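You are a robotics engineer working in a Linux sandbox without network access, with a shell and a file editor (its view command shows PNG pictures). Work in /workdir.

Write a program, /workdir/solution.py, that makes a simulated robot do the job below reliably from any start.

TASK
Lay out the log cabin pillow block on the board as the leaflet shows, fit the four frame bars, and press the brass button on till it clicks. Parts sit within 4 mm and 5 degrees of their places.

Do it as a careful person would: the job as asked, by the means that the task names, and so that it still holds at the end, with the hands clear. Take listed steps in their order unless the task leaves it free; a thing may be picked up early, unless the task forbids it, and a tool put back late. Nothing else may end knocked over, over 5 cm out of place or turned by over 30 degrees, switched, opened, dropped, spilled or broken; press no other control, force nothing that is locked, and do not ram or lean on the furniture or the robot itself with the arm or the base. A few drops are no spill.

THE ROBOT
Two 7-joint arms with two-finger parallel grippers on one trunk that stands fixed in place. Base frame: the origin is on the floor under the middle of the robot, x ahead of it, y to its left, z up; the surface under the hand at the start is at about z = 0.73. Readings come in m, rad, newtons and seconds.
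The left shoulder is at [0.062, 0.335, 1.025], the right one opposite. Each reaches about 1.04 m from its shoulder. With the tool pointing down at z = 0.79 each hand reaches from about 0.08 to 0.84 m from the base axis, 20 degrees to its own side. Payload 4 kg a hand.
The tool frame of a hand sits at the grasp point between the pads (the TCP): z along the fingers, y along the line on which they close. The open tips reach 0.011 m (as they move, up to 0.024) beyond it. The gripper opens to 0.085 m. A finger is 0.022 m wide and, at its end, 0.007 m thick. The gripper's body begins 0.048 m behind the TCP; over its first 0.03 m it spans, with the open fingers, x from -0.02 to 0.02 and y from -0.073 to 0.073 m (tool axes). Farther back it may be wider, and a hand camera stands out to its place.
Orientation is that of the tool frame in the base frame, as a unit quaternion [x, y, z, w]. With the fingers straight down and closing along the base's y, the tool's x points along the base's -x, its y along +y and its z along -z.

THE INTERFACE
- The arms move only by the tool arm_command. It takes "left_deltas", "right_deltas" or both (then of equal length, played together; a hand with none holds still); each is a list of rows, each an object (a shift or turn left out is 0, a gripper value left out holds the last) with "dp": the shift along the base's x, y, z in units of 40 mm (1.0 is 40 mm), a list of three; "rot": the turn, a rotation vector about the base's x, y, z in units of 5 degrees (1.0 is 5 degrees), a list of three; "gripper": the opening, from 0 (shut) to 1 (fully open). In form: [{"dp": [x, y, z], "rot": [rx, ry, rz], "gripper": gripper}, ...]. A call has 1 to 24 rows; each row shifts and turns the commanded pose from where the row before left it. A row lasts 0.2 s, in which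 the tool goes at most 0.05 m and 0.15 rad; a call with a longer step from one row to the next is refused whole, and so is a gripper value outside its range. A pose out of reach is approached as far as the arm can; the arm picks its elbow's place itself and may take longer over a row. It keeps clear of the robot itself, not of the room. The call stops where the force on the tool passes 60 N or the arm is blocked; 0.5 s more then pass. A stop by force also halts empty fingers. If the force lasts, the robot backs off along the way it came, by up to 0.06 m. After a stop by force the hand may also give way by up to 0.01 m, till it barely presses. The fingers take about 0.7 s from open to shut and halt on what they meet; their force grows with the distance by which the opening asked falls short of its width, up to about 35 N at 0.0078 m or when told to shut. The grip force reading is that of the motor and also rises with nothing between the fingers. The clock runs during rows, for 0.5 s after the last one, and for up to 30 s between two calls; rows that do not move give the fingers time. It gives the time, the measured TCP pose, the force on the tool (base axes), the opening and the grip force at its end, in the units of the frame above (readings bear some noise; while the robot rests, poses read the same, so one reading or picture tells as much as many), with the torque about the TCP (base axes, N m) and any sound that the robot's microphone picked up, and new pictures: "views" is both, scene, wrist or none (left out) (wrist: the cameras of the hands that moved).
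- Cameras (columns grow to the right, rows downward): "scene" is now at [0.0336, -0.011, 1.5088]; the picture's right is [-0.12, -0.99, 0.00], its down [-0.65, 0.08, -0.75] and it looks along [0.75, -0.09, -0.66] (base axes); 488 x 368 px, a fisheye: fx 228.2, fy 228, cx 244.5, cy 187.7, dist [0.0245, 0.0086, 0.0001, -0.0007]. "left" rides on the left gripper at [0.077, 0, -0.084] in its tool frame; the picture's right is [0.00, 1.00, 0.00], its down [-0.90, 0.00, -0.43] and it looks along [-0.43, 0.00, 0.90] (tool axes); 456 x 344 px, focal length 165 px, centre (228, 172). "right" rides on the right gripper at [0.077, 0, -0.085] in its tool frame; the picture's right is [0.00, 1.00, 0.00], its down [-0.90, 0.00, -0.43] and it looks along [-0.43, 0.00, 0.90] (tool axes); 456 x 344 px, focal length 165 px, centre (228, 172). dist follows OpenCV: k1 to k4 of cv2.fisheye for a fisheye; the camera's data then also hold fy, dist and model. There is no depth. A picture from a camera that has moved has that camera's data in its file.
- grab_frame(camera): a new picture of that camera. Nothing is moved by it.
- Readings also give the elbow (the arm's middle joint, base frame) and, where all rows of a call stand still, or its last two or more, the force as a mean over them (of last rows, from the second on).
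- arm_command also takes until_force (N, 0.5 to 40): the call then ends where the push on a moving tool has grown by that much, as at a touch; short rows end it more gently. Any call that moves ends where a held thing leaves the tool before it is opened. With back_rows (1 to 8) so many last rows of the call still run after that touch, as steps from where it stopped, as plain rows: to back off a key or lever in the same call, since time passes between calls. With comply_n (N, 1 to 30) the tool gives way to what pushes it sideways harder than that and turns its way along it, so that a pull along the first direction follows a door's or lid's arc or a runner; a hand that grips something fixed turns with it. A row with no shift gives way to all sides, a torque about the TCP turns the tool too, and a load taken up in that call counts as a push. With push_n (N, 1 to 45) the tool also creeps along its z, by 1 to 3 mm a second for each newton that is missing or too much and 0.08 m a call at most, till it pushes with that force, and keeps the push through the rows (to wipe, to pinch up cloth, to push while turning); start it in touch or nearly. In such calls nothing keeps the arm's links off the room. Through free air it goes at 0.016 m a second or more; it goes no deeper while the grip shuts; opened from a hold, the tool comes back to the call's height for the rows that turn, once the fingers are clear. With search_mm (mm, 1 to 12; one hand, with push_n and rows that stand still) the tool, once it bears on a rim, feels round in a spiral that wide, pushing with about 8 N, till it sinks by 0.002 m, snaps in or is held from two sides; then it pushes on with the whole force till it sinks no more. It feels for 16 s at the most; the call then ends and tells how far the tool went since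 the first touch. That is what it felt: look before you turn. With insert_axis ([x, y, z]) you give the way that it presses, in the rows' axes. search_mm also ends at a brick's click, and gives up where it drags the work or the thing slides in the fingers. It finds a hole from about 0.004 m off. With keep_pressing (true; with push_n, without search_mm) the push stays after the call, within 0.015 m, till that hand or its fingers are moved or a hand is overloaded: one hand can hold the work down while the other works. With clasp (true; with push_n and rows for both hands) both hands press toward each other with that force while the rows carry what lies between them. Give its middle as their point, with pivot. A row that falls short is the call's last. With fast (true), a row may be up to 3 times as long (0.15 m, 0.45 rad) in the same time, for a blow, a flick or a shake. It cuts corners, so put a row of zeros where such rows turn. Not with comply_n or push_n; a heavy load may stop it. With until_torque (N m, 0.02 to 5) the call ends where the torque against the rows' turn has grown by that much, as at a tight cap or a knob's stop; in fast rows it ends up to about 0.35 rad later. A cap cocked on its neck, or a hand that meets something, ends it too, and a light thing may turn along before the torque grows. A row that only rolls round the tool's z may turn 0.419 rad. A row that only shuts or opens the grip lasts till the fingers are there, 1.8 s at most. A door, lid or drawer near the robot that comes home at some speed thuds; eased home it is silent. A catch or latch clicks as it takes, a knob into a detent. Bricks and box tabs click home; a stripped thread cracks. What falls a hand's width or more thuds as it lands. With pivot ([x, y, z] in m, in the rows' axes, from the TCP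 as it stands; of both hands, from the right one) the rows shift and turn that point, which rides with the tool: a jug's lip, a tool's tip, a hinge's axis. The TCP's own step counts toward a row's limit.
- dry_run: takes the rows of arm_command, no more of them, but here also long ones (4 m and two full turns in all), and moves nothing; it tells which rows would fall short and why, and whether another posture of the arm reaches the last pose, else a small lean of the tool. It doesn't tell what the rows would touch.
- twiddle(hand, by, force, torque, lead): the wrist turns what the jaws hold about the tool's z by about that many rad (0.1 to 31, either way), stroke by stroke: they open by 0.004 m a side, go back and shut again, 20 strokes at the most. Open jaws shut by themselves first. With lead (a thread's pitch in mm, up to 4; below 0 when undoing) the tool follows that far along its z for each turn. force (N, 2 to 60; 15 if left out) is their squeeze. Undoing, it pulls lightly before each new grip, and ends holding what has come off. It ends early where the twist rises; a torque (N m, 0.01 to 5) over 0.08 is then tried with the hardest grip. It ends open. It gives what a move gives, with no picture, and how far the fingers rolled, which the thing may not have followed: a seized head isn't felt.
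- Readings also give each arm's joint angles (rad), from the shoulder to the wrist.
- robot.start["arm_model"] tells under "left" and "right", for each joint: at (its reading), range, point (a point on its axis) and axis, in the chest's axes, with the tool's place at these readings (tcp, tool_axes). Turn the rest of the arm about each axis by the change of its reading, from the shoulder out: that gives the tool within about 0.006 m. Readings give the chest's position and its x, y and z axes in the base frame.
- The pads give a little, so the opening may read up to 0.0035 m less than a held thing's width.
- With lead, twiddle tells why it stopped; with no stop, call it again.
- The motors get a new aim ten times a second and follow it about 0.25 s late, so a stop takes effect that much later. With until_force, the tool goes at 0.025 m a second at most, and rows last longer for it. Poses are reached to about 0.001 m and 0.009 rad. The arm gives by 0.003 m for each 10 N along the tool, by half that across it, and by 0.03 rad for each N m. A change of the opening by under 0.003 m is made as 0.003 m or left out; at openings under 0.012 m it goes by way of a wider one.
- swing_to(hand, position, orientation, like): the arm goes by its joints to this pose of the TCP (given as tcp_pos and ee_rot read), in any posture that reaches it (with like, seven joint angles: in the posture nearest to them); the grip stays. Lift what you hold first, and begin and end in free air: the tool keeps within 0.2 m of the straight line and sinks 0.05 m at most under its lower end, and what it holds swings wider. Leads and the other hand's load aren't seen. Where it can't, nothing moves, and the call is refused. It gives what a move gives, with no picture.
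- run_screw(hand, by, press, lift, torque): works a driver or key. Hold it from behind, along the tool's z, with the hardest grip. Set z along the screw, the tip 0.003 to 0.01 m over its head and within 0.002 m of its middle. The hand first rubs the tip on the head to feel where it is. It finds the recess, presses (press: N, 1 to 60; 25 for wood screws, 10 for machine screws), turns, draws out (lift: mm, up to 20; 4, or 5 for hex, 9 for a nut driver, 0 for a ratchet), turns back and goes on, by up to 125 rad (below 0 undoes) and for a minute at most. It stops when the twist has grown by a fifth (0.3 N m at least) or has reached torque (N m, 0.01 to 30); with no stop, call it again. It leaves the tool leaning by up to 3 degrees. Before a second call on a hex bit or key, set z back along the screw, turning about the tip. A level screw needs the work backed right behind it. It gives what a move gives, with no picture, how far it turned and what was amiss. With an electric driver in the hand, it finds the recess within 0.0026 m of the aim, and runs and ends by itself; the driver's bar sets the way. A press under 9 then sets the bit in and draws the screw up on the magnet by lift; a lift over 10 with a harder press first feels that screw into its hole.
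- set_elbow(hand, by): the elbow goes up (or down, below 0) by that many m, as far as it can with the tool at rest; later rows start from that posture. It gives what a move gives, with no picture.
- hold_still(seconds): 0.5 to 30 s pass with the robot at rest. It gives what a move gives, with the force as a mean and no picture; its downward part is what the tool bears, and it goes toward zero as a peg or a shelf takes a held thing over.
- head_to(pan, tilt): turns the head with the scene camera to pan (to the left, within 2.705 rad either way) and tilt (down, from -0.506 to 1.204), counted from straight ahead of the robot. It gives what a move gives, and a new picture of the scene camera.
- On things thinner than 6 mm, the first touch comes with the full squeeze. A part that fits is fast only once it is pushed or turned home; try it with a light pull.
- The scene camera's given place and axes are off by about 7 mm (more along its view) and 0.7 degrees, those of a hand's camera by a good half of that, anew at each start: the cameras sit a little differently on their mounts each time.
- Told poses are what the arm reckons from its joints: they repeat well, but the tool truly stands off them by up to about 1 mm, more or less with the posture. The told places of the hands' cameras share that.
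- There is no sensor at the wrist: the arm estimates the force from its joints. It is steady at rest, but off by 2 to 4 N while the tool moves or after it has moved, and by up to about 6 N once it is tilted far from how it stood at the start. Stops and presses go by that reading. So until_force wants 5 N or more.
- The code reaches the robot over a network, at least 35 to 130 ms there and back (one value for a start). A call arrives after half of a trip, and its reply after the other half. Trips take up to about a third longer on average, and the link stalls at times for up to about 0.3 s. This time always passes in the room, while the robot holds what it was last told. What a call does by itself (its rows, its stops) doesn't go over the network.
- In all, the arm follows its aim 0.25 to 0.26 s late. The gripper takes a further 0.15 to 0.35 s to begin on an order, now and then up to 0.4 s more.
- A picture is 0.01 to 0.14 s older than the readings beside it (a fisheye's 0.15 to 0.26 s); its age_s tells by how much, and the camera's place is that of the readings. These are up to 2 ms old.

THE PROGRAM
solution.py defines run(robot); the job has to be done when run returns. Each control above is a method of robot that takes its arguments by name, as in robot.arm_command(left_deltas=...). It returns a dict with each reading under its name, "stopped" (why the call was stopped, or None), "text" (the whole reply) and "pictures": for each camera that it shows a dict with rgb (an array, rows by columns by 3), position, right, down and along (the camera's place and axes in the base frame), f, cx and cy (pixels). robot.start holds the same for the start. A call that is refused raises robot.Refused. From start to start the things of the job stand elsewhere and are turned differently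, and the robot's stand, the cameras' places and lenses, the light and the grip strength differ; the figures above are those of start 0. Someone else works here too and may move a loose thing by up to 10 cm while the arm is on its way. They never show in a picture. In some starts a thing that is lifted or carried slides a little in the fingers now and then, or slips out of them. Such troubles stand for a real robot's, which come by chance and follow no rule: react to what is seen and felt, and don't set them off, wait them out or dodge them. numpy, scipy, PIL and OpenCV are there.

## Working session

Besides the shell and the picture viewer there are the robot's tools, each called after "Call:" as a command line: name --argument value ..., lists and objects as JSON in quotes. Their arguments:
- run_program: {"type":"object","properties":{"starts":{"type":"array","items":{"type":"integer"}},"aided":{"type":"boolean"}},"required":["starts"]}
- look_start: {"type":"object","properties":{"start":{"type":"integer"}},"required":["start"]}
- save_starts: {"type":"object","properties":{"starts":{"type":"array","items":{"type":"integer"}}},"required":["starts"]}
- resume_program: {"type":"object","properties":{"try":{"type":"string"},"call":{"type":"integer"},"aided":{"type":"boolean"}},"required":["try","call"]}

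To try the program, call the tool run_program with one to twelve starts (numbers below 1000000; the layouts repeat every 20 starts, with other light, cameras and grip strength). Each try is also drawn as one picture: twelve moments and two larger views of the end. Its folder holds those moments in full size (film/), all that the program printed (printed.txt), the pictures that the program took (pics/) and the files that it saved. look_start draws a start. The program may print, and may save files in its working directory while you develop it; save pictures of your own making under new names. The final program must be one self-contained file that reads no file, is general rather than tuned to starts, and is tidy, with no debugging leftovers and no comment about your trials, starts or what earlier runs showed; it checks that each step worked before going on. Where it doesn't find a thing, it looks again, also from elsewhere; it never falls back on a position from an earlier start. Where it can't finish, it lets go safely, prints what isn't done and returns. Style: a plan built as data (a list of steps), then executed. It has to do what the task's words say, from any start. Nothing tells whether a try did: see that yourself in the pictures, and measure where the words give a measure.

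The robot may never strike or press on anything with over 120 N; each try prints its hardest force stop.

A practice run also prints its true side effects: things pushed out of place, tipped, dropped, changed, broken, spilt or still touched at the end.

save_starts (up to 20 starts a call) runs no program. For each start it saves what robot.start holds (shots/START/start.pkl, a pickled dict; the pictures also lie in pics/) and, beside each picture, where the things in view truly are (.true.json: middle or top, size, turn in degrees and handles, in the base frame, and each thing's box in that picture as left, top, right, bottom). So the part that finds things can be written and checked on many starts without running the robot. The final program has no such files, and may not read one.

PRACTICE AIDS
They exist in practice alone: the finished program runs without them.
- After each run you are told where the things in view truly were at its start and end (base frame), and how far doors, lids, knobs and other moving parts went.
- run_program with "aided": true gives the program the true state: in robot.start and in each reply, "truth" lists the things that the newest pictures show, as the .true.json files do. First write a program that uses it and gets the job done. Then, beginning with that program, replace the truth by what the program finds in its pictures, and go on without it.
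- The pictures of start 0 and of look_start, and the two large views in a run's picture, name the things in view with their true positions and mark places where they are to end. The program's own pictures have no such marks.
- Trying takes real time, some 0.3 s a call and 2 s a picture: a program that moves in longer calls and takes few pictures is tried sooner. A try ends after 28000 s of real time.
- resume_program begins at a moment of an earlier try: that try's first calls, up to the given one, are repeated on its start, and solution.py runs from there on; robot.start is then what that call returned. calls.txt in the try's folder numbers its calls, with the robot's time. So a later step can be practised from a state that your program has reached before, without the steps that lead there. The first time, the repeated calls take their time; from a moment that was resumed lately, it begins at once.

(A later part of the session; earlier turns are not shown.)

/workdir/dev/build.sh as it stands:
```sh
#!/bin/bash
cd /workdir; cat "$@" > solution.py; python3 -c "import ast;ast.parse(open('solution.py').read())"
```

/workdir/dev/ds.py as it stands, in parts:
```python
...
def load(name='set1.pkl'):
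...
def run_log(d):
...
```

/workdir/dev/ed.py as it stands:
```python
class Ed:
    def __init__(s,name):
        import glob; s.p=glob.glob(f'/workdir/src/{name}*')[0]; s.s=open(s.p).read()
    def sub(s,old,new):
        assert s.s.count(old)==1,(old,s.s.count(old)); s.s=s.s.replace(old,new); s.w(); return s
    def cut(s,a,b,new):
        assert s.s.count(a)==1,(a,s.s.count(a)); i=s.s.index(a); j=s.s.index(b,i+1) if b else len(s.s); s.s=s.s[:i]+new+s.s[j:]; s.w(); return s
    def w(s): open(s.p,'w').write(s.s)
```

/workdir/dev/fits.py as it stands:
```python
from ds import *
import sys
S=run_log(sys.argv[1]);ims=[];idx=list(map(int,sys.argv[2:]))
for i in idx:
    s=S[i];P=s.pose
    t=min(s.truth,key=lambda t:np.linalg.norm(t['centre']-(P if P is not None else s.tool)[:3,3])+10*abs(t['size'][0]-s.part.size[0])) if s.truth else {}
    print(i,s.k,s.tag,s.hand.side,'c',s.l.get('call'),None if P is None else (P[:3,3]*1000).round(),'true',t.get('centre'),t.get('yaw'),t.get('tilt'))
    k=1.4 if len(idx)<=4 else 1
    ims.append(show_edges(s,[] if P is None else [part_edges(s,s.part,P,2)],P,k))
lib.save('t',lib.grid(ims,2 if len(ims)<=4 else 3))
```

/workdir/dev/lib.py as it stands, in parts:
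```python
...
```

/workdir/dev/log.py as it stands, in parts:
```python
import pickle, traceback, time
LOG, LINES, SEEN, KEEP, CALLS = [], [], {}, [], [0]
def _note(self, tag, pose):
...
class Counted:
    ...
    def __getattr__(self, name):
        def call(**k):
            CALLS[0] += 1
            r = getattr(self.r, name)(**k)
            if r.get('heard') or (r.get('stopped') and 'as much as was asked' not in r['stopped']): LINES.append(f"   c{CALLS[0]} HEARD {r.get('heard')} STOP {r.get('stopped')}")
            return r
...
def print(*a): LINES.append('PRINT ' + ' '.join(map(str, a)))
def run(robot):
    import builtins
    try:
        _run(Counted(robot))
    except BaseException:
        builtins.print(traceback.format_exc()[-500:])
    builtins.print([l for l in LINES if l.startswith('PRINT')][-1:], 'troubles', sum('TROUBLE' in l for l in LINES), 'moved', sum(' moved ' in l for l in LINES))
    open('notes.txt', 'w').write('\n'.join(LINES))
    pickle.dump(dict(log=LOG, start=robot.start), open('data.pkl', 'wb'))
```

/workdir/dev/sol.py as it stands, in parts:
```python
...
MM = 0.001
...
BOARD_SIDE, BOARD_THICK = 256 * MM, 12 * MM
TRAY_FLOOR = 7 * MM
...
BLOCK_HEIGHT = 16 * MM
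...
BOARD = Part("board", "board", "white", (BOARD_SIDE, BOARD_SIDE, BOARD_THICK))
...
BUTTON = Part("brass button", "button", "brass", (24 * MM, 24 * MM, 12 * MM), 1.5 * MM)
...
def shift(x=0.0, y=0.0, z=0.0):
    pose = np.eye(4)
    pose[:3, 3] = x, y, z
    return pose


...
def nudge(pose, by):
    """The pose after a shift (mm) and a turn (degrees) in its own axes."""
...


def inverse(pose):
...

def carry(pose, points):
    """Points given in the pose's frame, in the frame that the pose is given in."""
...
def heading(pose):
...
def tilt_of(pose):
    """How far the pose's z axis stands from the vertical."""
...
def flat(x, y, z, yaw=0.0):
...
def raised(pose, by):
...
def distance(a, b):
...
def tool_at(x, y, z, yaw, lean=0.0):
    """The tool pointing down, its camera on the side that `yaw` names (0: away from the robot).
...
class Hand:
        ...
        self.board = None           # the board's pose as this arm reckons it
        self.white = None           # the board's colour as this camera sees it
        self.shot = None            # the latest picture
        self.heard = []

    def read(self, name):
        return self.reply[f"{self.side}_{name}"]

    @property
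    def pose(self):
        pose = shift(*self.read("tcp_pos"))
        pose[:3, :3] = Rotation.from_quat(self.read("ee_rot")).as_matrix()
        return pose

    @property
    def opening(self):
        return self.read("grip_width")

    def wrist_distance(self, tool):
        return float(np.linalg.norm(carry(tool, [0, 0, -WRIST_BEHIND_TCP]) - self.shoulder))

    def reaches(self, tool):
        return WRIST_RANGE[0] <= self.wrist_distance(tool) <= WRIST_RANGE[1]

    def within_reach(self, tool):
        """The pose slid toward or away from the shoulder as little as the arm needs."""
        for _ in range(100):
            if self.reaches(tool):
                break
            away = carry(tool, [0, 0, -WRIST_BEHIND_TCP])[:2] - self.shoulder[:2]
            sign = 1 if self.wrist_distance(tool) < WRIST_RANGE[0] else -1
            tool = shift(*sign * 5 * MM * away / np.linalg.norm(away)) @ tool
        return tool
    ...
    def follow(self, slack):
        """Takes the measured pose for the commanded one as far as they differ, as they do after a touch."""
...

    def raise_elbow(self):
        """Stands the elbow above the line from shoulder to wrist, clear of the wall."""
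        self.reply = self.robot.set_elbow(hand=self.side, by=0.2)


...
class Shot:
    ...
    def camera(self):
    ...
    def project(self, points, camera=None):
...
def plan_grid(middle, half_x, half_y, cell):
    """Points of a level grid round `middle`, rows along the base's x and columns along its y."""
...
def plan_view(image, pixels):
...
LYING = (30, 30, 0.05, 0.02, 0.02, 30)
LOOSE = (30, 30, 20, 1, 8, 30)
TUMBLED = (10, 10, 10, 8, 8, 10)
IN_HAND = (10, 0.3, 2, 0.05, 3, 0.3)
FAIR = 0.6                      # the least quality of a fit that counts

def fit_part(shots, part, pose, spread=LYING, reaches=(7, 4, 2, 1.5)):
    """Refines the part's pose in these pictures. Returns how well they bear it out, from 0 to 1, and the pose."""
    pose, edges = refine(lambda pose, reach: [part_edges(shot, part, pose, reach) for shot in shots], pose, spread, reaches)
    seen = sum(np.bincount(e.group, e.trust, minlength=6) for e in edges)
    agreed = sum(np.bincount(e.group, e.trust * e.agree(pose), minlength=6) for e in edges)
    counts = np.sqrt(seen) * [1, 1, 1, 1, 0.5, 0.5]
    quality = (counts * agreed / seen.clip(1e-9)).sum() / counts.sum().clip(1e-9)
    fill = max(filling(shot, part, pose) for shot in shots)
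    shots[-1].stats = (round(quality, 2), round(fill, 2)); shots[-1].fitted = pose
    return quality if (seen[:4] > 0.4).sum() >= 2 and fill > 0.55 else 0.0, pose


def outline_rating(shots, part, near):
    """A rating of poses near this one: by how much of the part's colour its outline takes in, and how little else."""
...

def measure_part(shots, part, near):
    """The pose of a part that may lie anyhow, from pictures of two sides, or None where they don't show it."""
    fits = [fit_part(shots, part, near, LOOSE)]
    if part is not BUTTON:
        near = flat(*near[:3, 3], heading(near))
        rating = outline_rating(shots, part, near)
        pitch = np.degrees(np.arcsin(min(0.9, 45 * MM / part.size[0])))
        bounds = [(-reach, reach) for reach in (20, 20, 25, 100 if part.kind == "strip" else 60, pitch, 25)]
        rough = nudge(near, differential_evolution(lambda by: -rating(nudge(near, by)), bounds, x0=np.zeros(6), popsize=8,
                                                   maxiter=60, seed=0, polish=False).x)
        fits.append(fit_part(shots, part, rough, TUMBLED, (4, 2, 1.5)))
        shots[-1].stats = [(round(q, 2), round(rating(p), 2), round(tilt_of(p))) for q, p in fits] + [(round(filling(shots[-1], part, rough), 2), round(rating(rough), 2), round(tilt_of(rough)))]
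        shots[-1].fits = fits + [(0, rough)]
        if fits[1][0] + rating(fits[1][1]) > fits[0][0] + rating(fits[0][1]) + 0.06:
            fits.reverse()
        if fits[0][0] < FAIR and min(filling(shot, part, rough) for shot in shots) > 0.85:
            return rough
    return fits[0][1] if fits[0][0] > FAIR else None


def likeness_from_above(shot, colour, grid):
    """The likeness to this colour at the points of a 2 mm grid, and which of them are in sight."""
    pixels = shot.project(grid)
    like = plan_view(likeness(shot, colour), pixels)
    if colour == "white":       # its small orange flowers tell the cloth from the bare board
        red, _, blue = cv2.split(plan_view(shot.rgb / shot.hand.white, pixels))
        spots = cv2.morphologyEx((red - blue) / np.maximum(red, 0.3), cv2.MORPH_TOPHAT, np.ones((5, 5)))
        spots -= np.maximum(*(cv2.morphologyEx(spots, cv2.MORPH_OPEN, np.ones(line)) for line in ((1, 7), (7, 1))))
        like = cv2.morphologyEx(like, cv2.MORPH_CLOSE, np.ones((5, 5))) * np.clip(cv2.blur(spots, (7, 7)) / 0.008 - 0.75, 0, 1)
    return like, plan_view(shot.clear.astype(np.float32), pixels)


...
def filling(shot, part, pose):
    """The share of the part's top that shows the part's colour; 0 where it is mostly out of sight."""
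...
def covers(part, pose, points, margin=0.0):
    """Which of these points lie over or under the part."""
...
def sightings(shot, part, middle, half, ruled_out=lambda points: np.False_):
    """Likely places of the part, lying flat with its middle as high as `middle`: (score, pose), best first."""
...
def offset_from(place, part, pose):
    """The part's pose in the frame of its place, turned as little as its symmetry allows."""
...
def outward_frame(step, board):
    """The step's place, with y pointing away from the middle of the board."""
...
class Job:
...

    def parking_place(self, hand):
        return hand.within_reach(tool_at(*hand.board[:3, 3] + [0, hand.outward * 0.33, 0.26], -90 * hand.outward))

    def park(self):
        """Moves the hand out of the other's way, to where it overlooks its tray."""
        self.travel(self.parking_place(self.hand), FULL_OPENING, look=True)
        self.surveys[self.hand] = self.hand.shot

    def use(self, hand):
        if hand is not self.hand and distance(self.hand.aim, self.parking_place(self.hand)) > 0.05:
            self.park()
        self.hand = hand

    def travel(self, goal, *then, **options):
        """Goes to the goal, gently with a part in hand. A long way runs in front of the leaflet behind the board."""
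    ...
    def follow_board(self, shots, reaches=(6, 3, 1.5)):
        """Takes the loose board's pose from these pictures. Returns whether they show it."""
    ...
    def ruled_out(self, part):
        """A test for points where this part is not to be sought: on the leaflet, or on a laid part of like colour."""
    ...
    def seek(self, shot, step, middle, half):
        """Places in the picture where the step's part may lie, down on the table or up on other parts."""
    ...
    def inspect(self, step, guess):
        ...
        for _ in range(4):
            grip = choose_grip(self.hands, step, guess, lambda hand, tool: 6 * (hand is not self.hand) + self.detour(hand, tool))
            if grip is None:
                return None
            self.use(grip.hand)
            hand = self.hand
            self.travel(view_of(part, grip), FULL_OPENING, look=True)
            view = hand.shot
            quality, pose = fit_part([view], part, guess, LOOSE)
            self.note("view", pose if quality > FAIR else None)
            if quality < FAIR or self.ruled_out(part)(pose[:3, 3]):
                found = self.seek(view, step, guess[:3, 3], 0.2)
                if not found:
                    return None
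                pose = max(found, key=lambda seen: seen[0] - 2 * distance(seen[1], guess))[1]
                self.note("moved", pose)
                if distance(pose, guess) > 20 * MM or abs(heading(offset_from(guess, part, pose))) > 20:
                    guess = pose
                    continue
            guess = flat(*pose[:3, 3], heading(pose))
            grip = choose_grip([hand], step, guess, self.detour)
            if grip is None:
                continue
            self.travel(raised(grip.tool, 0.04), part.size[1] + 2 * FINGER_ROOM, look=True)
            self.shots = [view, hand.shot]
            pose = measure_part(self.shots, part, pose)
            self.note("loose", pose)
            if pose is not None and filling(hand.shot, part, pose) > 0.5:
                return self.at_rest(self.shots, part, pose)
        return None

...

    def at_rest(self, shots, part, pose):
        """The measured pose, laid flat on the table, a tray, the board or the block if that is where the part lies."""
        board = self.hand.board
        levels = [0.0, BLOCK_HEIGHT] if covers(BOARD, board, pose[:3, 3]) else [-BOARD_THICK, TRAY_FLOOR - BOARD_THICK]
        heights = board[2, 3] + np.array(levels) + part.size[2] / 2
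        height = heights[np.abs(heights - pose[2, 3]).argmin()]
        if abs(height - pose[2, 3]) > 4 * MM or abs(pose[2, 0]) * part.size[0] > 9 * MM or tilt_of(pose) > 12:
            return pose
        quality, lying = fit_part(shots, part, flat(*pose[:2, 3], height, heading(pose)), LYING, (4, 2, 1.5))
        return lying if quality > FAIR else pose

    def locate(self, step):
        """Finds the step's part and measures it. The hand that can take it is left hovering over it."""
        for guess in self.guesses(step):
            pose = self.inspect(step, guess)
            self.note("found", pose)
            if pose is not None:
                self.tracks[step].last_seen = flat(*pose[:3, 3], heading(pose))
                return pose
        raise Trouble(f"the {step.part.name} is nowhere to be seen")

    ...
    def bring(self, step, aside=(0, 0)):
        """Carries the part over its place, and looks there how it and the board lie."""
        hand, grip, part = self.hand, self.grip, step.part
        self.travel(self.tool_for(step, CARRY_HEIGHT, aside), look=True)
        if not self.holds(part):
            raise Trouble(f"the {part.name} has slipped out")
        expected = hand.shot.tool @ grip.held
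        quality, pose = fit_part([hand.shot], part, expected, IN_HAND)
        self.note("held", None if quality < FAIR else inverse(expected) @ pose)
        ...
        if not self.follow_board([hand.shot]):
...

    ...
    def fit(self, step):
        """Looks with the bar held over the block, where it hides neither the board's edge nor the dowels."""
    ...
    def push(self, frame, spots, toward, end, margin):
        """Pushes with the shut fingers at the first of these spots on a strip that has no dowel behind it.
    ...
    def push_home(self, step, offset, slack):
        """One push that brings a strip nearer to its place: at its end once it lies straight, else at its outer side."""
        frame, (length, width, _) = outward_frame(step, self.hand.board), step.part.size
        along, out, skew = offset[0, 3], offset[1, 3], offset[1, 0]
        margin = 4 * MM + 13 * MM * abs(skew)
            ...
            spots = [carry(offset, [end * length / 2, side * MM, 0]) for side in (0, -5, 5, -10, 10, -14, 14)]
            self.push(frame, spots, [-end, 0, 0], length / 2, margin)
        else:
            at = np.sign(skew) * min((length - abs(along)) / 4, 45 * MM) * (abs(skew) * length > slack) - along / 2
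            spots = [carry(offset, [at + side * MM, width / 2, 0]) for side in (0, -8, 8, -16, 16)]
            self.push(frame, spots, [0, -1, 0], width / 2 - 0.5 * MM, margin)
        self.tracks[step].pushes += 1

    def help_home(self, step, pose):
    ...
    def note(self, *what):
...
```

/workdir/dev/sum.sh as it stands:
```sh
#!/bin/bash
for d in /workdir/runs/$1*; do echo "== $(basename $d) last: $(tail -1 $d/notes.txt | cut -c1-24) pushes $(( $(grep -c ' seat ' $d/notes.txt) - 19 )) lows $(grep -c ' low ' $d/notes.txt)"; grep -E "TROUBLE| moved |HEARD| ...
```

```bash
cd /workdir/dev; python3 fits.py 020_start10 84 85 86 87; python3 - <<'EOF'
import pickle
D=pickle.load(open('/workdir/runs/020_start10/data.pkl','rb'))
for i in (79,84,87,91):
    print(i,[(round(t['size'][0]*1000),[round(c*1000) for c in t['centre']],t['yaw']) for t in D['log'][i]['truth'] if 'board' in t['name'] or round(t['size'][0]*1000) in (152,178)])
EOF
sed -n 200,203p ../runs/020_start13/notes.txt | cut -c1-150;  grep -E "DRIFT| low " ../runs/020_start13/notes.txt | sed -n '3,16p' | cut -c1-100
```

```text
84 10 view right c 277 [498.   6. 757.] true [0.496, 0.006, 0.75] -93.0 0
85 10 loose right c 278 [499.  33. 781.] true [0.496, 0.006, 0.75] -93.0 0
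86 9 view right c 283 [556. -74. 736.] true [0.593, -0.072, 0.75] -2.0 0
87 9 loose right c 284 [566. -71. 750.] true [0.593, -0.072, 0.75] -2.0 0
79 [(256, [585, 15, 748], -93.0), (152, [648, 13, 750], -93.0), (152, [581, -74, 750], -3.0), (178, [496, 6, 750], -93.0), (178, [569, -316, 745], -90.0)]
84 [(256, [585, 15, 748], -93.0), (152, [648, 13, 750], -93.0), (152, [581, -74, 750], -3.0), (178, [496, 6, 750], -93.0), (178, [571, -203, 748], -115.0)]
87 [(256, [589, 16, 748], -92.0), (152, [656, 14, 750], -91.0), (152, [593, -72, 750], -2.0), (178, [502, 6, 750], -89.0), (178, [571, -203, 748], -115.0)]
91 [(256, [602, 23, 748], -92.0), (152, [672, 23, 750], -86.0), (152, [618, -67, 750], 0.0), (178, [516, 5, 750], -81.0), (178, [571, -203, 748], -115.0)]
PRINT long pink strip: the long pink strip doesn't go down beside the block
 6 l t554 c231 TROUBLE the long pink strip doesn't go down beside the block None ('None', [0.4, 1.1, -1.2], 0.0256)
   c231 DRIFT left [-1.6, 1.8, 15.3] [-0.9, 0.1, 0.0]
   c233 DRIFT left [-1.1, 3.2, -0.2] [-0.8, 0.1, 0.2]
 2 l t237 c99 low    [-1.4, 1.1, -0.7] [-0.0, -0.1, -0.1] ('None', [0.4, 0.4, 0.3], 0.0256)
 3 r t318 c132 low    [0.1, 0.1, 0.0] [0.0, 0.0, 0.1] ('None', [0.6, -1.7, 0.2], 0.0256)
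 4 r t484 c203 low    [0.5, 0.5, -0.1] [-0.1, 0.1, -0.0] ('None', [0.4, -0.9, -0.5], 0.0256)
 5 l t517 c217 low    [1.5, 1.0, -0.7] [0.2, 0.0, -0.3] ('None', [0.9, 1.3, 1.1], 0.0256)
   c230 DRIFT left [1.3, 2.5, 14.2] [-0.4, 0.1, 0.0]
 6 l t554 c231 low    [-1.3, -1.7, 15.3] [-0.1, -0.9, 0.0] ('None', [0.4, 1.1, -1.2], 0.0256)
   c231 DRIFT left [-1.6, 1.8, 15.3] [-0.9, 0.1, 0.0]
   c233 DRIFT left [-1.1, 3.2, -0.2] [-0.8, 0.1, 0.2]
   c241 DRIFT left [-26.6, 23.0, 48.3] [-0.2, -0.7, 0.5]
   c253 DRIFT left [-24.5, 22.4, 48.3] [-0.2, -0.8, 1.0]
   c254 DRIFT left [-1.3, 0.1, -0.1] [-1.0, 0.4, 1.0]
   c265 DRIFT left [-17.0, 19.0, 48.5] [-0.5, 0.1, 0.2]
   c279 DRIFT left [1.4, 2.6, 1.3] [-0.1, 0.4, 0.2]
   c280 DRIFT left [2.6, 2.8, 7.7] [-0.1, 0.4, 0.2]
```

View /workdir/dev/t.png

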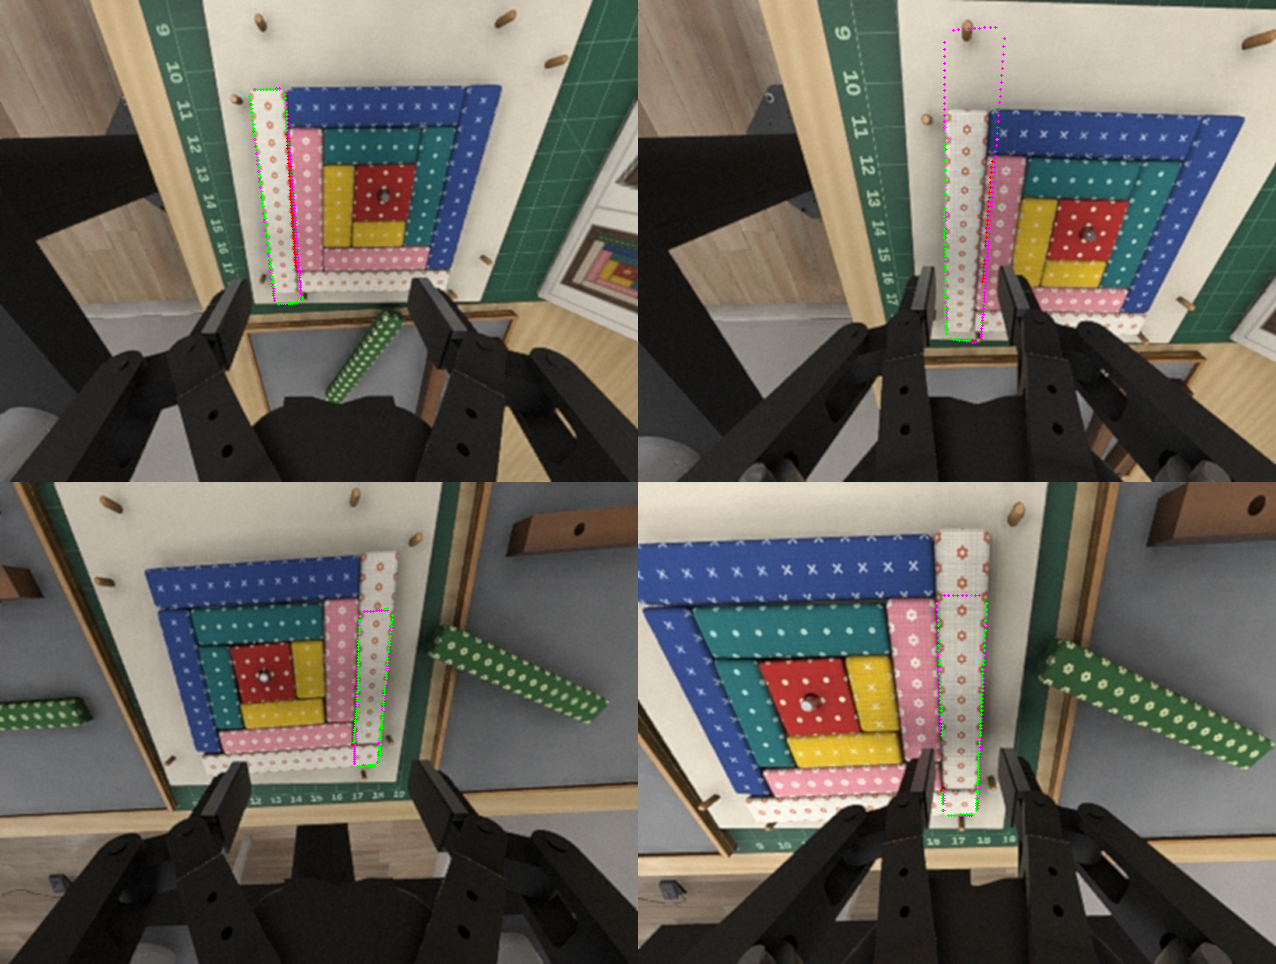

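```bash
cd /workdir; cat > solution.py <<'EOF'
def run(robot):
    s = robot.start
    print(s['text'][:900])
    r = robot.dry_run(left_deltas=[{"dp": [0, 0, -0.2]}] * 2)
    print(r['text'][:900])
    m = s.get('arm_model')
    if m: print(m['left']['range'])
EOF
python3 - <<'EOF'
import pickle
D=pickle.load(open('/workdir/runs/020_start13/data.pkl','rb'));print(D['start']['arm_model']['left']['range'],D['start']['arm_model']['right']['range'])
EOF
```

```text
[[-3.05433, 3.05433], [-2.19911, 2.19911], [-3.05433, 3.05433], [0.03491, 2.53073], [-3.05433, 3.05433], [-2.04204, 2.04204], [-3.05433, 3.05433]] [[-3.05433, 3.05433], [-2.19911, 2.19911], [-3.05433, 3.05433], [0.03491, 2.53073], [-3.05433, 3.05433], [-2.04204, 2.04204], [-3.05433, 3.05433]]
```

Call:
resume_program --try "020_start13" --call 231

```text
start 13: the program ran to its end; ended at 554 s after 1 calls; force stops 0; side effects: lc strip6 is still touched; picture: runs/021_start13/film.png
truly, at the start (base frame, m): patchwork board middle [0.347, 0.098, 0.748], turned -92.0 degrees; middle patch middle [0.269, -0.105, 0.745], turned -90.0 degrees; short calico strip middle [0.423, 0.294, 0.745], turned -87.0 degrees; long calico strip middle [0.259, 0.477, 0.745], turned -87.0 degrees; short calico strip middle [0.26, -0.22, 0.745], turned -90.0 degrees; long calico strip middle [0.416, -0.124, 0.745], turned -90.0 degrees; short calico strip middle [0.318, 0.316, 0.745], turned -87.0 degrees; long calico strip middle [0.312, 0.455, 0.745], turned -87.0 degrees; short calico strip middle [0.416, -0.263, 0.745], turned -90.0 degrees; long calico strip middle [0.312, -0.25, 0.745], turned -90.0 degrees; short calico strip middle [0.265, 0.339, 0.745], turned -87.0 degrees; long calico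 strip middle [0.417, 0.433, 0.745], turned -87.0 degrees; short calico strip middle [0.364, -0.23, 0.745], turned -90.0 degrees; long calico strip middle [0.366, 0.394, 0.745], turned -87.0 degrees; frame bar middle [0.47, 0.399, 0.746], turned -87.0 degrees; frame bar middle [0.468, -0.2, 0.746], turned -90.0 degrees
truly, at the end (base frame, m): patchwork board middle [0.347, 0.097, 0.748], turned -92.0 degrees; middle patch middle [0.347, 0.098, 0.75], turned -92.0 degrees; short calico strip middle [0.345, 0.061, 0.75], turned -2.0 degrees; long calico strip middle [0.309, 0.088, 0.75], turned -92.0 degrees; short calico strip middle [0.335, 0.137, 0.75], turned 177.0 degrees; long calico strip middle [0.383, 0.097, 0.75], turned -92.0 degrees; short calico strip middle [0.346, 0.036, 0.75], turned -2.0 degrees; long calico strip middle [0.282, 0.089, 0.775], turned -92.0 degrees; short calico strip middle [0.416, -0.263, 0.745], turned -90.0 degrees; long calico strip middle [0.312, -0.25, 0.745], turned -90.0 degrees; short calico strip middle [0.265, 0.339, 0.745], turned -87.0 degrees; long calico strip middle [0.417, 0.433, 0.745], turned -87.0 degrees; short calico strip middle [0.364, -0.23, 0.745], turned -90.0 degrees; long calico strip middle [0.366, 0.394, 0.745], turned -87.0 degrees; frame bar middle [0.47, 0.399, 0.746], turned -87.0 degrees; frame bar middle [0.468, -0.2, 0.746], turned -90.0 degrees
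clock: 553.7
left_tcp_pos: [0.2826, 0.0897, 0.7983]
left_ee_rot: [-0.695, 0.719, -0.005, -0.006]
left_ft_force: [0.4, 1.1, -1.2]
left_moment: [-0.07, -0.18, 0.3]
left_grip_width: 0.0256
left_grip_force: 43.7
left_joint angles: [3.06, -1.136, 1.665, 2.267, 1.29, 1.215, -0.513]
left_elbow: [0.4391, 0.3488, 1.2071]
left hand out of reach, approached as far as the arm can: row 5 (row 5: joint 1 at its end (1 is at the shoulder); short by 0.004 m and 0.0 rad)
right_tcp_pos: [0.3465, -0.2312, 1.0025]
right_ee_rot: [0.708, 0.706, -0.001, -0.001]
right_ft_force: [-2.9, -1.0, 1.0]
right_moment: [0.01, -0.45, -0.06]
right_grip_width: 0.0853
right_grip_force: 0.2
right_joint angles: [1.086, 0.035, 0.794, 1.983, -0.03, 1.136, 1.29]
right_elbow: [0.0751, -0.3161, 1.4451]
left joints allow a turn about the tool's z of: [3.491, -2.443]
chest position: [0.0001, 0.0, 1.025]
chest axes: [[1.0, 0.0, 0.0], 
left hand would fall short: row 2 (row 2: joint 1 at its end (1 is at the shoulder); short by 0.009 m and 0.0 rad; another posture of the arm reaches the last pose)
[[-3.05433, 3.05433], [-2.19911, 2.19911], [-3.05433, 3.05433], [0.03491, 2.53073], [-3.05433, 3.05433], [-2.04204, 2.04204], [-3.05433, 3.05433]]
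```

```bash
cd /workdir; python3 - <<'EOF'
s=open('dev/log.py').read()
s=s.replace("            if r.get('heard') or","            if 'left_joint angles' in r: JOINTS.append((CALLS[0], r['left_joint angles'], r['right_joint angles'], r['left_tcp_pos'], r['right_tcp_pos'], r['left_elbow'], r['right_elbow']))\n            if 'out of reach' in r.get('text', ''): LINES.append(f\"   c{CALLS[0]} SHORT \" + [l for l in r['text'].split(chr(10)) if 'out of reach' in l][0][-110:])\n            if r.get('heard') or")
s=s.replace("LOG, LINES,","JOINTS = []\nLOG, LINES,").replace("dict(log=LOG,","dict(log=LOG, joints=JOINTS,")
open('dev/log.py','w').write(s)
EOF
sed -i 's/HEARD|DRIFT|/HEARD|DRIFT|SHORT|STRUCK|/' dev/sum.sh
cat > dev/short.py <<'EOF'

PLAN = PLAN[:8]
EOF
dev/build.sh src/[0-9]*.py dev/log.py dev/short.py
```

```text
(no output)
```

Call:
run_program --starts '[13]' --aided true

```text
start 13: the program ran to its end; ended at 1279 s after 466 calls; force stops 0; side effects: none; picture: runs/022_start13/film.png
truly, at the start (base frame, m): patchwork board middle [0.347, 0.098, 0.748], turned -92.0 degrees; middle patch middle [0.269, -0.105, 0.745], turned -90.0 degrees; short calico strip middle [0.423, 0.294, 0.745], turned -87.0 degrees; long calico strip middle [0.259, 0.477, 0.745], turned -87.0 degrees; short calico strip middle [0.26, -0.22, 0.745], turned -90.0 degrees; long calico strip middle [0.416, -0.124, 0.745], turned -90.0 degrees; short calico strip middle [0.318, 0.316, 0.745], turned -87.0 degrees; long calico strip middle [0.312, 0.455, 0.745], turned -87.0 degrees; short calico strip middle [0.416, -0.263, 0.745], turned -90.0 degrees; long calico strip middle [0.312, -0.25, 0.745], turned -90.0 degrees; short calico strip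 middle [0.265, 0.339, 0.745], turned -87.0 degrees; long calico strip middle [0.417, 0.433, 0.745], turned -87.0 degrees; short calico strip middle [0.364, -0.23, 0.745], turned -90.0 degrees; long calico strip middle [0.366, 0.394, 0.745], turned -87.0 degrees; frame bar middle [0.47, 0.399, 0.746], turned -87.0 degrees; frame bar middle [0.468, -0.2, 0.746], turned -90.0 degrees
truly, at the end (base frame, m): patchwork board middle [0.347, 0.099, 0.748], turned -92.0 degrees; middle patch middle [0.346, 0.099, 0.75], turned -92.0 degrees; short calico strip middle [0.345, 0.063, 0.75], turned -2.0 degrees; long calico strip middle [0.309, 0.088, 0.75], turned -92.0 degrees; short calico strip middle [0.336, 0.137, 0.75], turned 177.0 degrees; long calico strip middle [0.384, 0.096, 0.75], turned -92.0 degrees; short calico strip middle [0.346, 0.035, 0.75], turned -3.0 degrees; long calico strip middle [0.299, 0.457, 0.745], turned -78.0 degrees; short calico strip middle [0.416, -0.263, 0.745], turned -90.0 degrees; long calico strip middle [0.312, -0.25, 0.745], turned -90.0 degrees; short calico strip middle [0.265, 0.339, 0.745], turned -87.0 degrees; long calico strip middle [0.417, 0.433, 0.745], turned -87.0 degrees; short calico strip middle [0.364, -0.23, 0.745], turned -90.0 degrees; long calico strip middle [0.366, 0.394, 0.745], turned -87.0 degrees; frame bar middle [0.47, 0.399, 0.746], turned -87.0 degrees; frame bar middle [0.468, -0.2, 0.746], turned -90.0 degrees
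['PRINT Not done: long pink strip, short blue strip'] troubles 12 moved 0
```

```bash
cd /workdir; cat > dev/j.py <<'EOF'
import pickle,sys,numpy as np
D=pickle.load(open(f'/workdir/runs/{sys.argv[1]}/data.pkl','rb'));side=int(sys.argv[2]);last=None;n=0
for c,*r in D['joints']:
    j,p,e=np.array(r[side]),r[2+side],r[4+side]
    if (last is None or abs(j[2]-last[2])>float(sys.argv[3])) and n<45:
        print(c,j.round(1).tolist(),np.round(p,2).tolist(),np.round(e,2).tolist());last=j;n+=1
EOF
python3 dev/j.py 022_start13 0 0.35; echo; python3 dev/j.py 022_start13 1 0.35 | head -20; grep SHORT runs/022_start13/notes.txt | head -3
```

```text
1 [-0.2, 0.3, -0.9, 1.5, 0.3, 1.4, 2.5] [0.43, 0.17, 1.06] [0.19, 0.37, 1.42]
6 [-0.6, 0.1, -0.3, 1.9, 0.0, 1.1, 1.9] [0.36, 0.43, 1.0] [0.08, 0.35, 1.44]
7 [0.1, 0.3, -0.6, 1.9, 0.2, 1.0, 0.8] [0.36, 0.13, 0.95] [0.18, 0.33, 1.43]
11 [0.9, 0.3, 0.1, 2.1, -0.0, 0.7, -2.4] [0.27, 0.08, 0.88] [0.14, 0.24, 1.43]
14 [0.4, 0.4, -0.3, 2.3, 0.3, 0.5, -1.0] [0.31, 0.14, 0.82] [0.23, 0.26, 1.4]
15 [-0.2, 0.0, 0.1, 2.0, -0.0, 1.1, 1.9] [0.35, 0.43, 1.0] [0.08, 0.34, 1.44]
46 [1.1, 0.6, 0.5, 2.0, -0.5, 0.6, -0.3] [0.34, 0.06, 0.81] [0.17, 0.12, 1.37]
53 [0.7, 0.0, 1.1, 2.0, -0.0, 1.1, 2.0] [0.35, 0.43, 1.0] [0.08, 0.32, 1.45]
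55 [-0.4, 0.4, 0.5, 2.4, -0.6, 0.5, 2.9] [0.26, 0.48, 0.81] [0.22, 0.41, 1.41]
57 [-0.7, 0.5, 0.1, 2.4, -0.6, 0.3, 2.9] [0.26, 0.48, 0.77] [0.22, 0.48, 1.39]
68 [0.5, 0.0, 0.9, 2.0, -0.0, 1.1, 2.0] [0.35, 0.43, 1.0] [0.08, 0.33, 1.44]
98 [0.4, 0.4, 0.5, 2.4, -0.5, 0.4, 2.1] [0.32, 0.32, 0.81] [0.22, 0.26, 1.41]
103 [1.5, 0.8, 1.0, 2.0, -0.9, 0.9, 0.1] [0.34, 0.03, 0.81] [0.1, 0.03, 1.32]
121 [1.5, -0.4, 1.4, 2.0, 0.4, 1.2, 1.4] [0.35, 0.43, 1.0] [0.06, 0.49, 1.41]
122 [1.8, -0.7, 1.9, 2.2, 0.9, 0.9, 1.2] [0.35, 0.5, 0.85] [0.12, 0.58, 1.36]
125 [2.0, -0.7, 2.3, 2.4, 1.2, 0.6, 0.8] [0.31, 0.45, 0.77] [0.19, 0.57, 1.34]
128 [3.1, -1.2, 1.6, 2.3, 1.3, 1.3, -0.5] [0.28, 0.09, 0.81] [0.45, 0.35, 1.2]
137 [1.8, -1.4, 1.2, 2.2, 1.2, 1.7, 0.6] [0.35, 0.5, 0.85] [0.15, 0.73, 1.1]
139 [3.1, -0.8, 1.8, 2.1, 0.9, 1.0, -1.7] [0.3, 0.08, 0.86] [0.35, 0.34, 1.33]
141 [2.8, -1.2, 1.4, 2.2, 1.2, 1.5, -0.2] [0.35, 0.15, 0.86] [0.43, 0.46, 1.17]
144 [2.9, -1.0, 1.7, 2.2, 1.2, 1.1, -1.8] [0.33, 0.14, 0.81] [0.41, 0.41, 1.25]
152 [2.8, -1.2, 1.4, 2.1, 1.2, 1.6, -0.2] [0.35, 0.15, 0.86] [0.44, 0.45, 1.17]
180 [3.1, -0.8, 1.8, 2.2, 0.9, 1.0, -1.7] [0.3, 0.08, 0.86] [0.34, 0.34, 1.33]
182 [2.8, -1.3, 1.3, 2.2, 1.2, 1.6, -0.3] [0.35, 0.15, 0.86] [0.45, 0.45, 1.14]
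206 [3.1, -0.8, 1.8, 2.1, 0.9, 1.0, -1.7] [0.29, 0.08, 0.86] [0.35, 0.34, 1.33]
208 [2.8, -1.3, 1.3, 2.2, 1.2, 1.6, -0.3] [0.35, 0.15, 0.86] [0.45, 0.45, 1.14]
232 [3.1, -0.8, 1.8, 2.2, 0.9, 1.0, -1.8] [0.29, 0.08, 0.86] [0.35, 0.34, 1.33]
234 [2.8, -1.3, 1.3, 2.2, 1.2, 1.6, -0.2] [0.35, 0.15, 0.86] [0.44, 0.45, 1.16]
237 [2.9, -1.1, 1.7, 2.2, 1.2, 1.2, -1.8] [0.34, 0.14, 0.81] [0.42, 0.42, 1.23]
238 [2.8, -1.3, 1.3, 2.1, 1.2, 1.6, -0.2] [0.35, 0.15, 0.86] [0.44, 0.45, 1.15]
258 [3.1, -0.8, 1.8, 2.1, 0.9, 1.0, -1.7] [0.3, 0.08, 0.86] [0.34, 0.34, 1.34]
260 [2.8, -1.3, 1.3, 2.2, 1.2, 1.6, -0.3] [0.35, 0.15, 0.86] [0.45, 0.45, 1.14]
272 [2.9, -1.1, 1.6, 2.2, 1.2, 1.2, -1.8] [0.34, 0.14, 0.81] [0.42, 0.43, 1.21]
283 [2.8, -1.1, 1.2, 2.0, 1.0, 1.6, -0.2] [0.35, 0.13, 0.94] [0.42, 0.44, 1.22]
292 [3.1, -1.2, 1.6, 2.3, 1.3, 1.3, -0.5] [0.28, 0.09, 0.8] [0.45, 0.35, 1.18]
299 [1.6, -1.3, 1.2, 2.4, 1.1, 1.7, 0.6] [0.26, 0.49, 0.85] [0.07, 0.74, 1.13]
301 [3.1, -0.7, 1.8, 2.2, 0.9, 1.0, -1.7] [0.29, 0.08, 0.86] [0.34, 0.34, 1.34]
303 [2.8, -1.3, 1.3, 2.2, 1.2, 1.6, -0.3] [0.35, 0.15, 0.86] [0.44, 0.45, 1.16]
306 [2.9, -1.1, 1.7, 2.2, 1.2, 1.2, -1.8] [0.34, 0.14, 0.81] [0.42, 0.42, 1.23]
309 [2.8, -1.1, 1.2, 2.0, 1.0, 1.7, -0.2] [0.35, 0.13, 0.94] [0.43, 0.44, 1.21]
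316 [3.1, -1.2, 1.6, 2.3, 1.3, 1.3, -0.6] [0.28, 0.09, 0.81] [0.45, 0.35, 1.18]
325 [1.6, -1.4, 1.1, 2.4, 1.1, 1.7, 0.5] [0.26, 0.49, 0.85] [0.08, 0.74, 1.1]
327 [3.1, -0.8, 1.8, 2.1, 0.9, 1.0, -1.7] [0.29, 0.08, 0.86] [0.35, 0.34, 1.33]
329 [2.8, -1.2, 1.4, 2.2, 1.2, 1.5, -0.2] [0.35, 0.15, 0.86] [0.43, 0.45, 1.17]
332 [2.9, -1.0, 1.7, 2.2, 1.2, 1.1, -1.8] [0.34, 0.14, 0.81] [0.41, 0.42, 1.25]

1 [-0.3, 0.6, -0.7, 1.4, 0.4, 1.3, 1.2] [0.55, -0.3, 0.98] [0.27, -0.41, 1.38]
18 [0.9, 0.4, -0.1, 1.8, 0.0, 0.9, -1.0] [0.31, 0.02, 0.9] [0.18, -0.19, 1.41]
20 [1.3, 0.6, 0.3, 1.6, -0.2, 1.0, -2.5] [0.28, 0.12, 0.88] [0.12, -0.09, 1.37]
21 [1.0, 0.7, -0.1, 1.8, 0.1, 0.7, -1.1] [0.31, 0.06, 0.79] [0.22, -0.11, 1.35]
27 [1.0, 0.5, 0.3, 2.3, -0.3, 0.4, -0.5] [0.27, -0.11, 0.8] [0.16, -0.17, 1.4]
76 [1.4, 0.9, 0.6, 1.5, -0.6, 1.0, -0.6] [0.33, 0.14, 0.79] [0.13, -0.0, 1.28]
   c2 SHORT right hand out of reach, approached as far as the arm can: row 1
   c5 SHORT left hand out of reach, approached as far as the arm can: row 1
   c128 SHORT s far as the arm can: row 22 (row 22: joint 1 at its end (1 is at the shoulder); short by 0.005 m and 0.0 rad)
```

```bash
cd /workdir/dev; cat > n1.py <<'EOF'
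from ds import *
import sys,glob,os
def match(shots, part, pose):
    top = carry(pose, plan_grid([0, 0, part.size[2] / 2], *(np.array(part.size[:2]) / 2 - 2 * MM), MM))
    seen = np.min([plan_view(shot.clear, shot.project(top)) for shot in shots], axis=0) > 0
    views = [cv2.GaussianBlur(plan_view(shot.rgb.min(2), shot.project(top)), (0, 0), 1.2) for shot in shots]
    a, b = [(view - cv2.GaussianBlur(view, (0, 0), 5))[seen] for view in views]
    return float(a @ b / max(1e-9, np.linalg.norm(a) * np.linalg.norm(b)))
R={}
for run in sys.argv[1:]:
    S=run_log(run)
    for a in range(len(S)-1):
        v,s=S[a],S[a+1]
        if v.tag!='view' or s.tag!='loose' or s.pose is None or not s.truth or s.part is BUTTON: continue
        t=min(s.truth,key=lambda t:np.linalg.norm(t['centre']-s.pose[:3,3])+10*abs(t['size'][0]-s.part.size[0]))
        if np.linalg.norm(t['centre']-s.pose[:3,3])>.004 or t['tilt']: continue
        P=flat(*s.pose[:2,3],t['centre'][2],heading(s.pose))
        R.setdefault(s.part.colour,[]).append([match([v,s],s.part,raised(P,z*MM)) for z in (-8,-4,-2,0,2,4,8)])
    del S
for c,r in R.items(): r=np.array(r);print(c,len(r),r.mean(0).round(2),'min at 0',r[:,3].min().round(2),'argmax',np.bincount(r.argmax(1),minlength=7))
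EOF
python3 n1.py 019_start6 019_start9 017_start8 014_start4
```

```text
red 10 [-0.12  0.31  0.64  0.83  0.75  0.47  0.01] min at 0 0.47 argmax [0 0 0 9 1 0 0]
yellow 29 [-0.06  0.46  0.76  0.92  0.78  0.52  0.17] min at 0 0.83 argmax [ 0  0  2 23  4  0  0]
teal 26 [-0.02  0.45  0.76  0.91  0.76  0.54  0.11] min at 0 0.82 argmax [ 0  0  3 23  0  0  0]
pink 23 [0.08 0.56 0.8  0.95 0.93 0.75 0.18] min at 0 0.92 argmax [ 0  0  0 19  4  0  0]
blue 24 [0.26 0.67 0.86 0.93 0.87 0.7  0.24] min at 0 0.85 argmax [ 0  0  4 19  1  0  0]
white 31 [0.29 0.66 0.85 0.96 0.93 0.79 0.35] min at 0 0.92 argmax [ 0  0  0 25  6  0  0]
green 30 [0.43 0.76 0.91 0.98 0.96 0.84 0.38] min at 0 0.95 argmax [ 0  0  0 26  4  0  0]
brown 15 [0.68 0.86 0.92 0.94 0.91 0.74 0.26] min at 0 0.87 argmax [ 0  0  0 14  1  0  0]
```

```bash
cd /workdir/dev; cat > e.py <<'EOF'
from ed import Ed
e=Ed('60')
e.cut("def measure_part","def likeness_from_above",'''def pattern_match(shots, part, pose):
    """How well two pictures agree, from -1 to 1, on the pattern of the part's top if it lies like this."""
    top = carry(pose, plan_grid([0, 0, part.size[2] / 2], *(np.array(part.size[:2]) / 2 - 2 * MM), MM))
    seen = np.min([plan_view(shot.clear, shot.project(top)) for shot in shots], axis=0) > 0
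    views = [cv2.GaussianBlur(plan_view(shot.rgb.min(2), shot.project(top)), (0, 0), 1.2) for shot in shots]
    first, second = [(view - cv2.GaussianBlur(view, (0, 0), 5))[seen] for view in views]
    return float(first @ second / max(1e-9, np.linalg.norm(first) * np.linalg.norm(second)))


def measure_part(shots, part, near):
    """The pose of a part from pictures of two sides, or None where they don't show it.

    It is tried flat on each thing that it may lie on, and then at any height and tilt.
    """
    board, to_camera = shots[0].hand.board, shots[0].camera[:3, 3] - near[:3, 3]
    floor = TRAY_FLOOR - BOARD_THICK
    fits = []
    for level in (0.0, BLOCK_HEIGHT) if covers(BOARD, board, near[:3, 3]) else (-BOARD_THICK, floor, floor + BLOCK_HEIGHT):
        climb = board[2, 3] + level + part.size[2] / 2 - near[2, 3]
        fits.append((*fit_part(shots, part, shift(*climb * to_camera / to_camera[2]) @ near), 0.15))
    fits.append((*fit_part(shots, part, near, LOOSE, (7, 4, 2, 1.5)), 0.0))
    if part is BUTTON:
        quality, pose, _ = max(fits, key=lambda fit: fit[0] + fit[2])
        shots[-1].stats = [round(f[0], 2) for f in fits]; shots[-1].fitted = pose
        return pose if quality > FAIR else None

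    rating = outline_rating(shots, part, near)
    pitch = np.degrees(np.arcsin(min(0.9, 45 * MM / part.size[0])))
    bounds = [(-reach, reach) for reach in (20, 20, 25, 100 if part.kind == "strip" else 60, pitch, 25)]
    rough = nudge(near, differential_evolution(lambda by: -rating(nudge(near, by)), bounds, x0=np.zeros(6), popsize=8,
                                               maxiter=60, seed=0, polish=False).x)
    fits.append((*fit_part(shots, part, rough, TUMBLED), 0.0))
    quality, pose, _ = max(fits, key=lambda fit: fit[0] + fit[2] + min(rating(fit[1]), 0.9) + 1.5 * pattern_match(shots, part, fit[1]))
    shots[-1].stats = " ".join(f"{'*' * (p is pose)}{q * 100:.0f}/{rating(p) * 100:.0f}/{pattern_match(shots, part, p) * 100:.0f}" for q, p, _ in fits + [(0, rough, 0)]); shots[-1].fitted = pose
    if quality > FAIR:
        return pose
    return rough if part.colour != "white" and min(filling(shot, part, rough) for shot in shots) > 0.85 else None


''')
e.sub("spread=LYING, reaches=(7, 4, 2, 1.5)):","spread=LYING, reaches=(4, 2.5, 1.5)):")
e=Ed('80')
e.cut("            quality, pose = fit_part([view], part, guess, LOOSE)","                found = self.seek(view",'''            if covers(BOARD, hand.board, guess[:3, 3]):
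                on_board = inverse(hand.board) @ guess
                self.follow_board([view])
                guess = hand.board @ on_board
            quality, pose = fit_part([view], part, guess)
            self.note("view", pose if quality > FAIR else None)
            if quality < 0.75 or self.ruled_out(part)(pose[:3, 3]):
''')
e.sub('''                self.note("moved", pose)
                if distance(pose, guess) > 20 * MM or abs(heading(offset_from(guess, part, pose))) > 20:
                    guess = pose
                    continue
            guess = flat(*pose[:3, 3], heading(pose))
''','''                if distance(pose, guess) > 20 * MM or abs(heading(offset_from(guess, part, pose))) > 20:
                    self.note("moved", pose)
                    guess = pose
                    continue
                self.note("sought", pose)
                pose = max((quality - 0.1, fitted), fit_part([view], part, pose), (0.5, pose), key=lambda fit: fit[0])[1]
            guess = pose
''').sub('''            quality, pose = fit_part([view], part, guess)
            self.note("view", pose if quality > FAIR else None)
            if quality < 0.75 or self.ruled_out(part)(pose[:3, 3]):
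''','''            quality, pose = fit_part([view], part, guess)
            self.note("view", pose if quality > FAIR else None)
            if quality < 0.75 or self.ruled_out(part)(pose[:3, 3]):
                fitted = pose
''')
e.sub("                return self.at_rest(self.shots, part, pose)","                return pose")
e.cut("    def at_rest","    def locate","")
e.sub("fit_part([hand.shot], part, expected, IN_HAND)","fit_part([hand.shot], part, expected, IN_HAND, (7, 4, 2, 1.5))")
e.sub('''    def parking_place(self, hand):
        return hand.within_reach(tool_at(*hand.board[:3, 3] + [0, hand.outward * 0.33, 0.26], -90 * hand.outward))
''','''    def parking_place(self, hand):
        x, y, z = hand.board[:3, 3]
        return hand.within_reach(tool_at(max(x, 0.44), y + hand.outward * 0.33, z + 0.26, -90 * hand.outward))
''').sub('''        self.surveys[self.hand] = self.hand.shot

    def use(self, hand):
        if hand is not self.hand and distance(self.hand.aim, self.parking_place(self.hand)) > 0.05:
            self.park()
''','''        self.surveys[self.hand] = self.hand.shot
        if self.hand.drift > 0.4:
            self.hand.straighten()

    def use(self, hand):
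        if self.hand.drift > 1.4 or hand is not self.hand and distance(self.hand.aim, self.parking_place(self.hand)) > 0.05:
            self.park()
''')
e.sub('''            self.push(frame, spots, [-end, 0, 0], length / 2, margin)
''','''            self.push(frame, spots, [-end, 0, 0], length / 2, margin)
            track.last_seen = frame @ flat(0, out, 0, heading(offset))
''').sub('''            self.push(frame, spots, [0, -1, 0], width / 2 - 0.5 * MM, margin)
        self.tracks[step].pushes += 1
''','''            self.push(frame, spots, [0, -1, 0], width / 2, margin)
            track.last_seen = frame @ shift(along)
        track.pushes += 1
''').sub('''        frame, (length, width, _) = outward_frame(step, self.hand.board), step.part.size
        along''','''        frame, track, (length, width, _) = outward_frame(step, self.hand.board), self.tracks[step], step.part.size
        along''')
Ed('30').sub('''    def raise_elbow(self):''','''    @property
    def drift(self):
        """How far, in rad, the upper arm has twisted or leant back from the posture with the elbow on top."""
        joints = self.read("joint angles")
        return abs(joints[2]) + 5 * max(0.0, -joints[1])

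    def straighten(self):
        """Takes the posture with the elbow on top again; left alone, the joints wander toward their stops."""
        joints, away = self.read("joint angles"), self.aim[:2, 3] - self.shoulder[:2]
        swing = np.sign(self.robot.start["arm_model"][self.side]["axis"][0][2]) * np.arctan2(away[1], away[0])
        with suppress(self.robot.Refused):
            self.reply = self.robot.swing_to(hand=self.side, position=self.aim[:3, 3].tolist(),
                                             orientation=Rotation.from_matrix(self.aim[:3, :3]).as_quat().tolist(),
                                             like=[float(swing), 0.3, 0.0, joints[3], 0.0, 1.0, joints[6]])
            self.follow(2.5 * MM)

    def raise_elbow(self):''')
EOF
python3 e.py; cd ..; cat src/[0-8]*.py > dev/sol.py; cd dev; python3 - <<'EOF'
import pickle
D=pickle.load(open('/workdir/runs/022_start13/data.pkl','rb'));print([D['start']['arm_model'][s]['axis'][0] for s in ('left','right')])
EOF
cat > o3.py <<'EOF'
from ds import *
import sys,glob,os,sol
from multiprocessing import Pool
def one(run):
    S=run_log(run);out=[];Q=[];rnd=np.random.default_rng(0)
    for a in range(min(len(S)-1,130)):
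        v,s=S[a],S[a+1]
        if v.tag not in('view','board') or s.tag!='loose' or v.pose is None or not s.truth or s.part is BUTTON: continue
        t=min(s.truth,key=lambda t:np.linalg.norm(t['centre']-v.pose[:3,3])+10*abs(t['size'][0]-s.part.size[0]))
        if np.linalg.norm(t['centre']-v.pose[:3,3])>.04: continue
        if s.part.colour!='white' and not t['tilt'] and rnd.random()<.6: continue
        g=flat(*t['centre'][:2]+rnd.normal(0,.0015,2),t['centre'][2],t['yaw']+rnd.normal(0,.7))
        q,P=fit_part([v],s.part,g);sought=q<.75
        if sought:
            f=sightings(v,s.part,g[:3,3],.2);f=max(f,key=lambda x:x[0]-2*distance(x[1],g))[1] if f else g
            P=max((q-.1,P),fit_part([v],s.part,f),(.5,f),key=lambda f:f[0])[1]
        R=measure_part([v,s],s.part,P);P=R if R is not None else P
        e=(P[:3,3]-t['centre'])*1000
        Q.append((sought,tilt_of(P)>.1))
        if R is None or np.abs(e[:2]).max()>3.5 or abs(e[2])>2.5 or abs(tilt_of(P)-t['tilt'])>3:
            out.append(f"{run} {a} k{s.k} {s.part.colour} q{q:.2f} e{e.round()} tilt {tilt_of(P):.0f}/{t['tilt']} {R is None} {s.stats}")
        v.likenesses.clear();s.likenesses.clear()
    return out,Q
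res=[one(r) for r in sys.argv[1:]]
for o,_ in res: print('\n'.join(o[:12]))
Q=np.array(sum([q for _,q in res],[]));print(len(Q),Q.mean(0))
EOF
time python3 o3.py 020_start10 019_start9 017_start8 020_start13
```

```text
[[0.0, 0.0, -1.0], [0.0, 0.0, 1.0]]
020_start10 22 k2 yellow q1.00 e[ 1. -1. -0.] tilt 12/20 False 20/69/-17 27/77/-16 73/86/69 100/88/86 *100/89/88 0/90/73
020_start10 82 k11 green q0.89 e[-0.  0. -3.] tilt 0/2 False 67/83/41 *89/87/87 37/68/37 91/88/95 82/88/97 0/89/87
019_start9 27 k4 teal q1.00 e[ 0. -1. -3.] tilt 4/0 False 31/77/-13 86/83/52 27/68/-15 98/83/73 *97/84/83 0/85/61


101 [0.         0.02970297]
real	0m47.676s
user	0m47.276s
sys	0m0.668s
```

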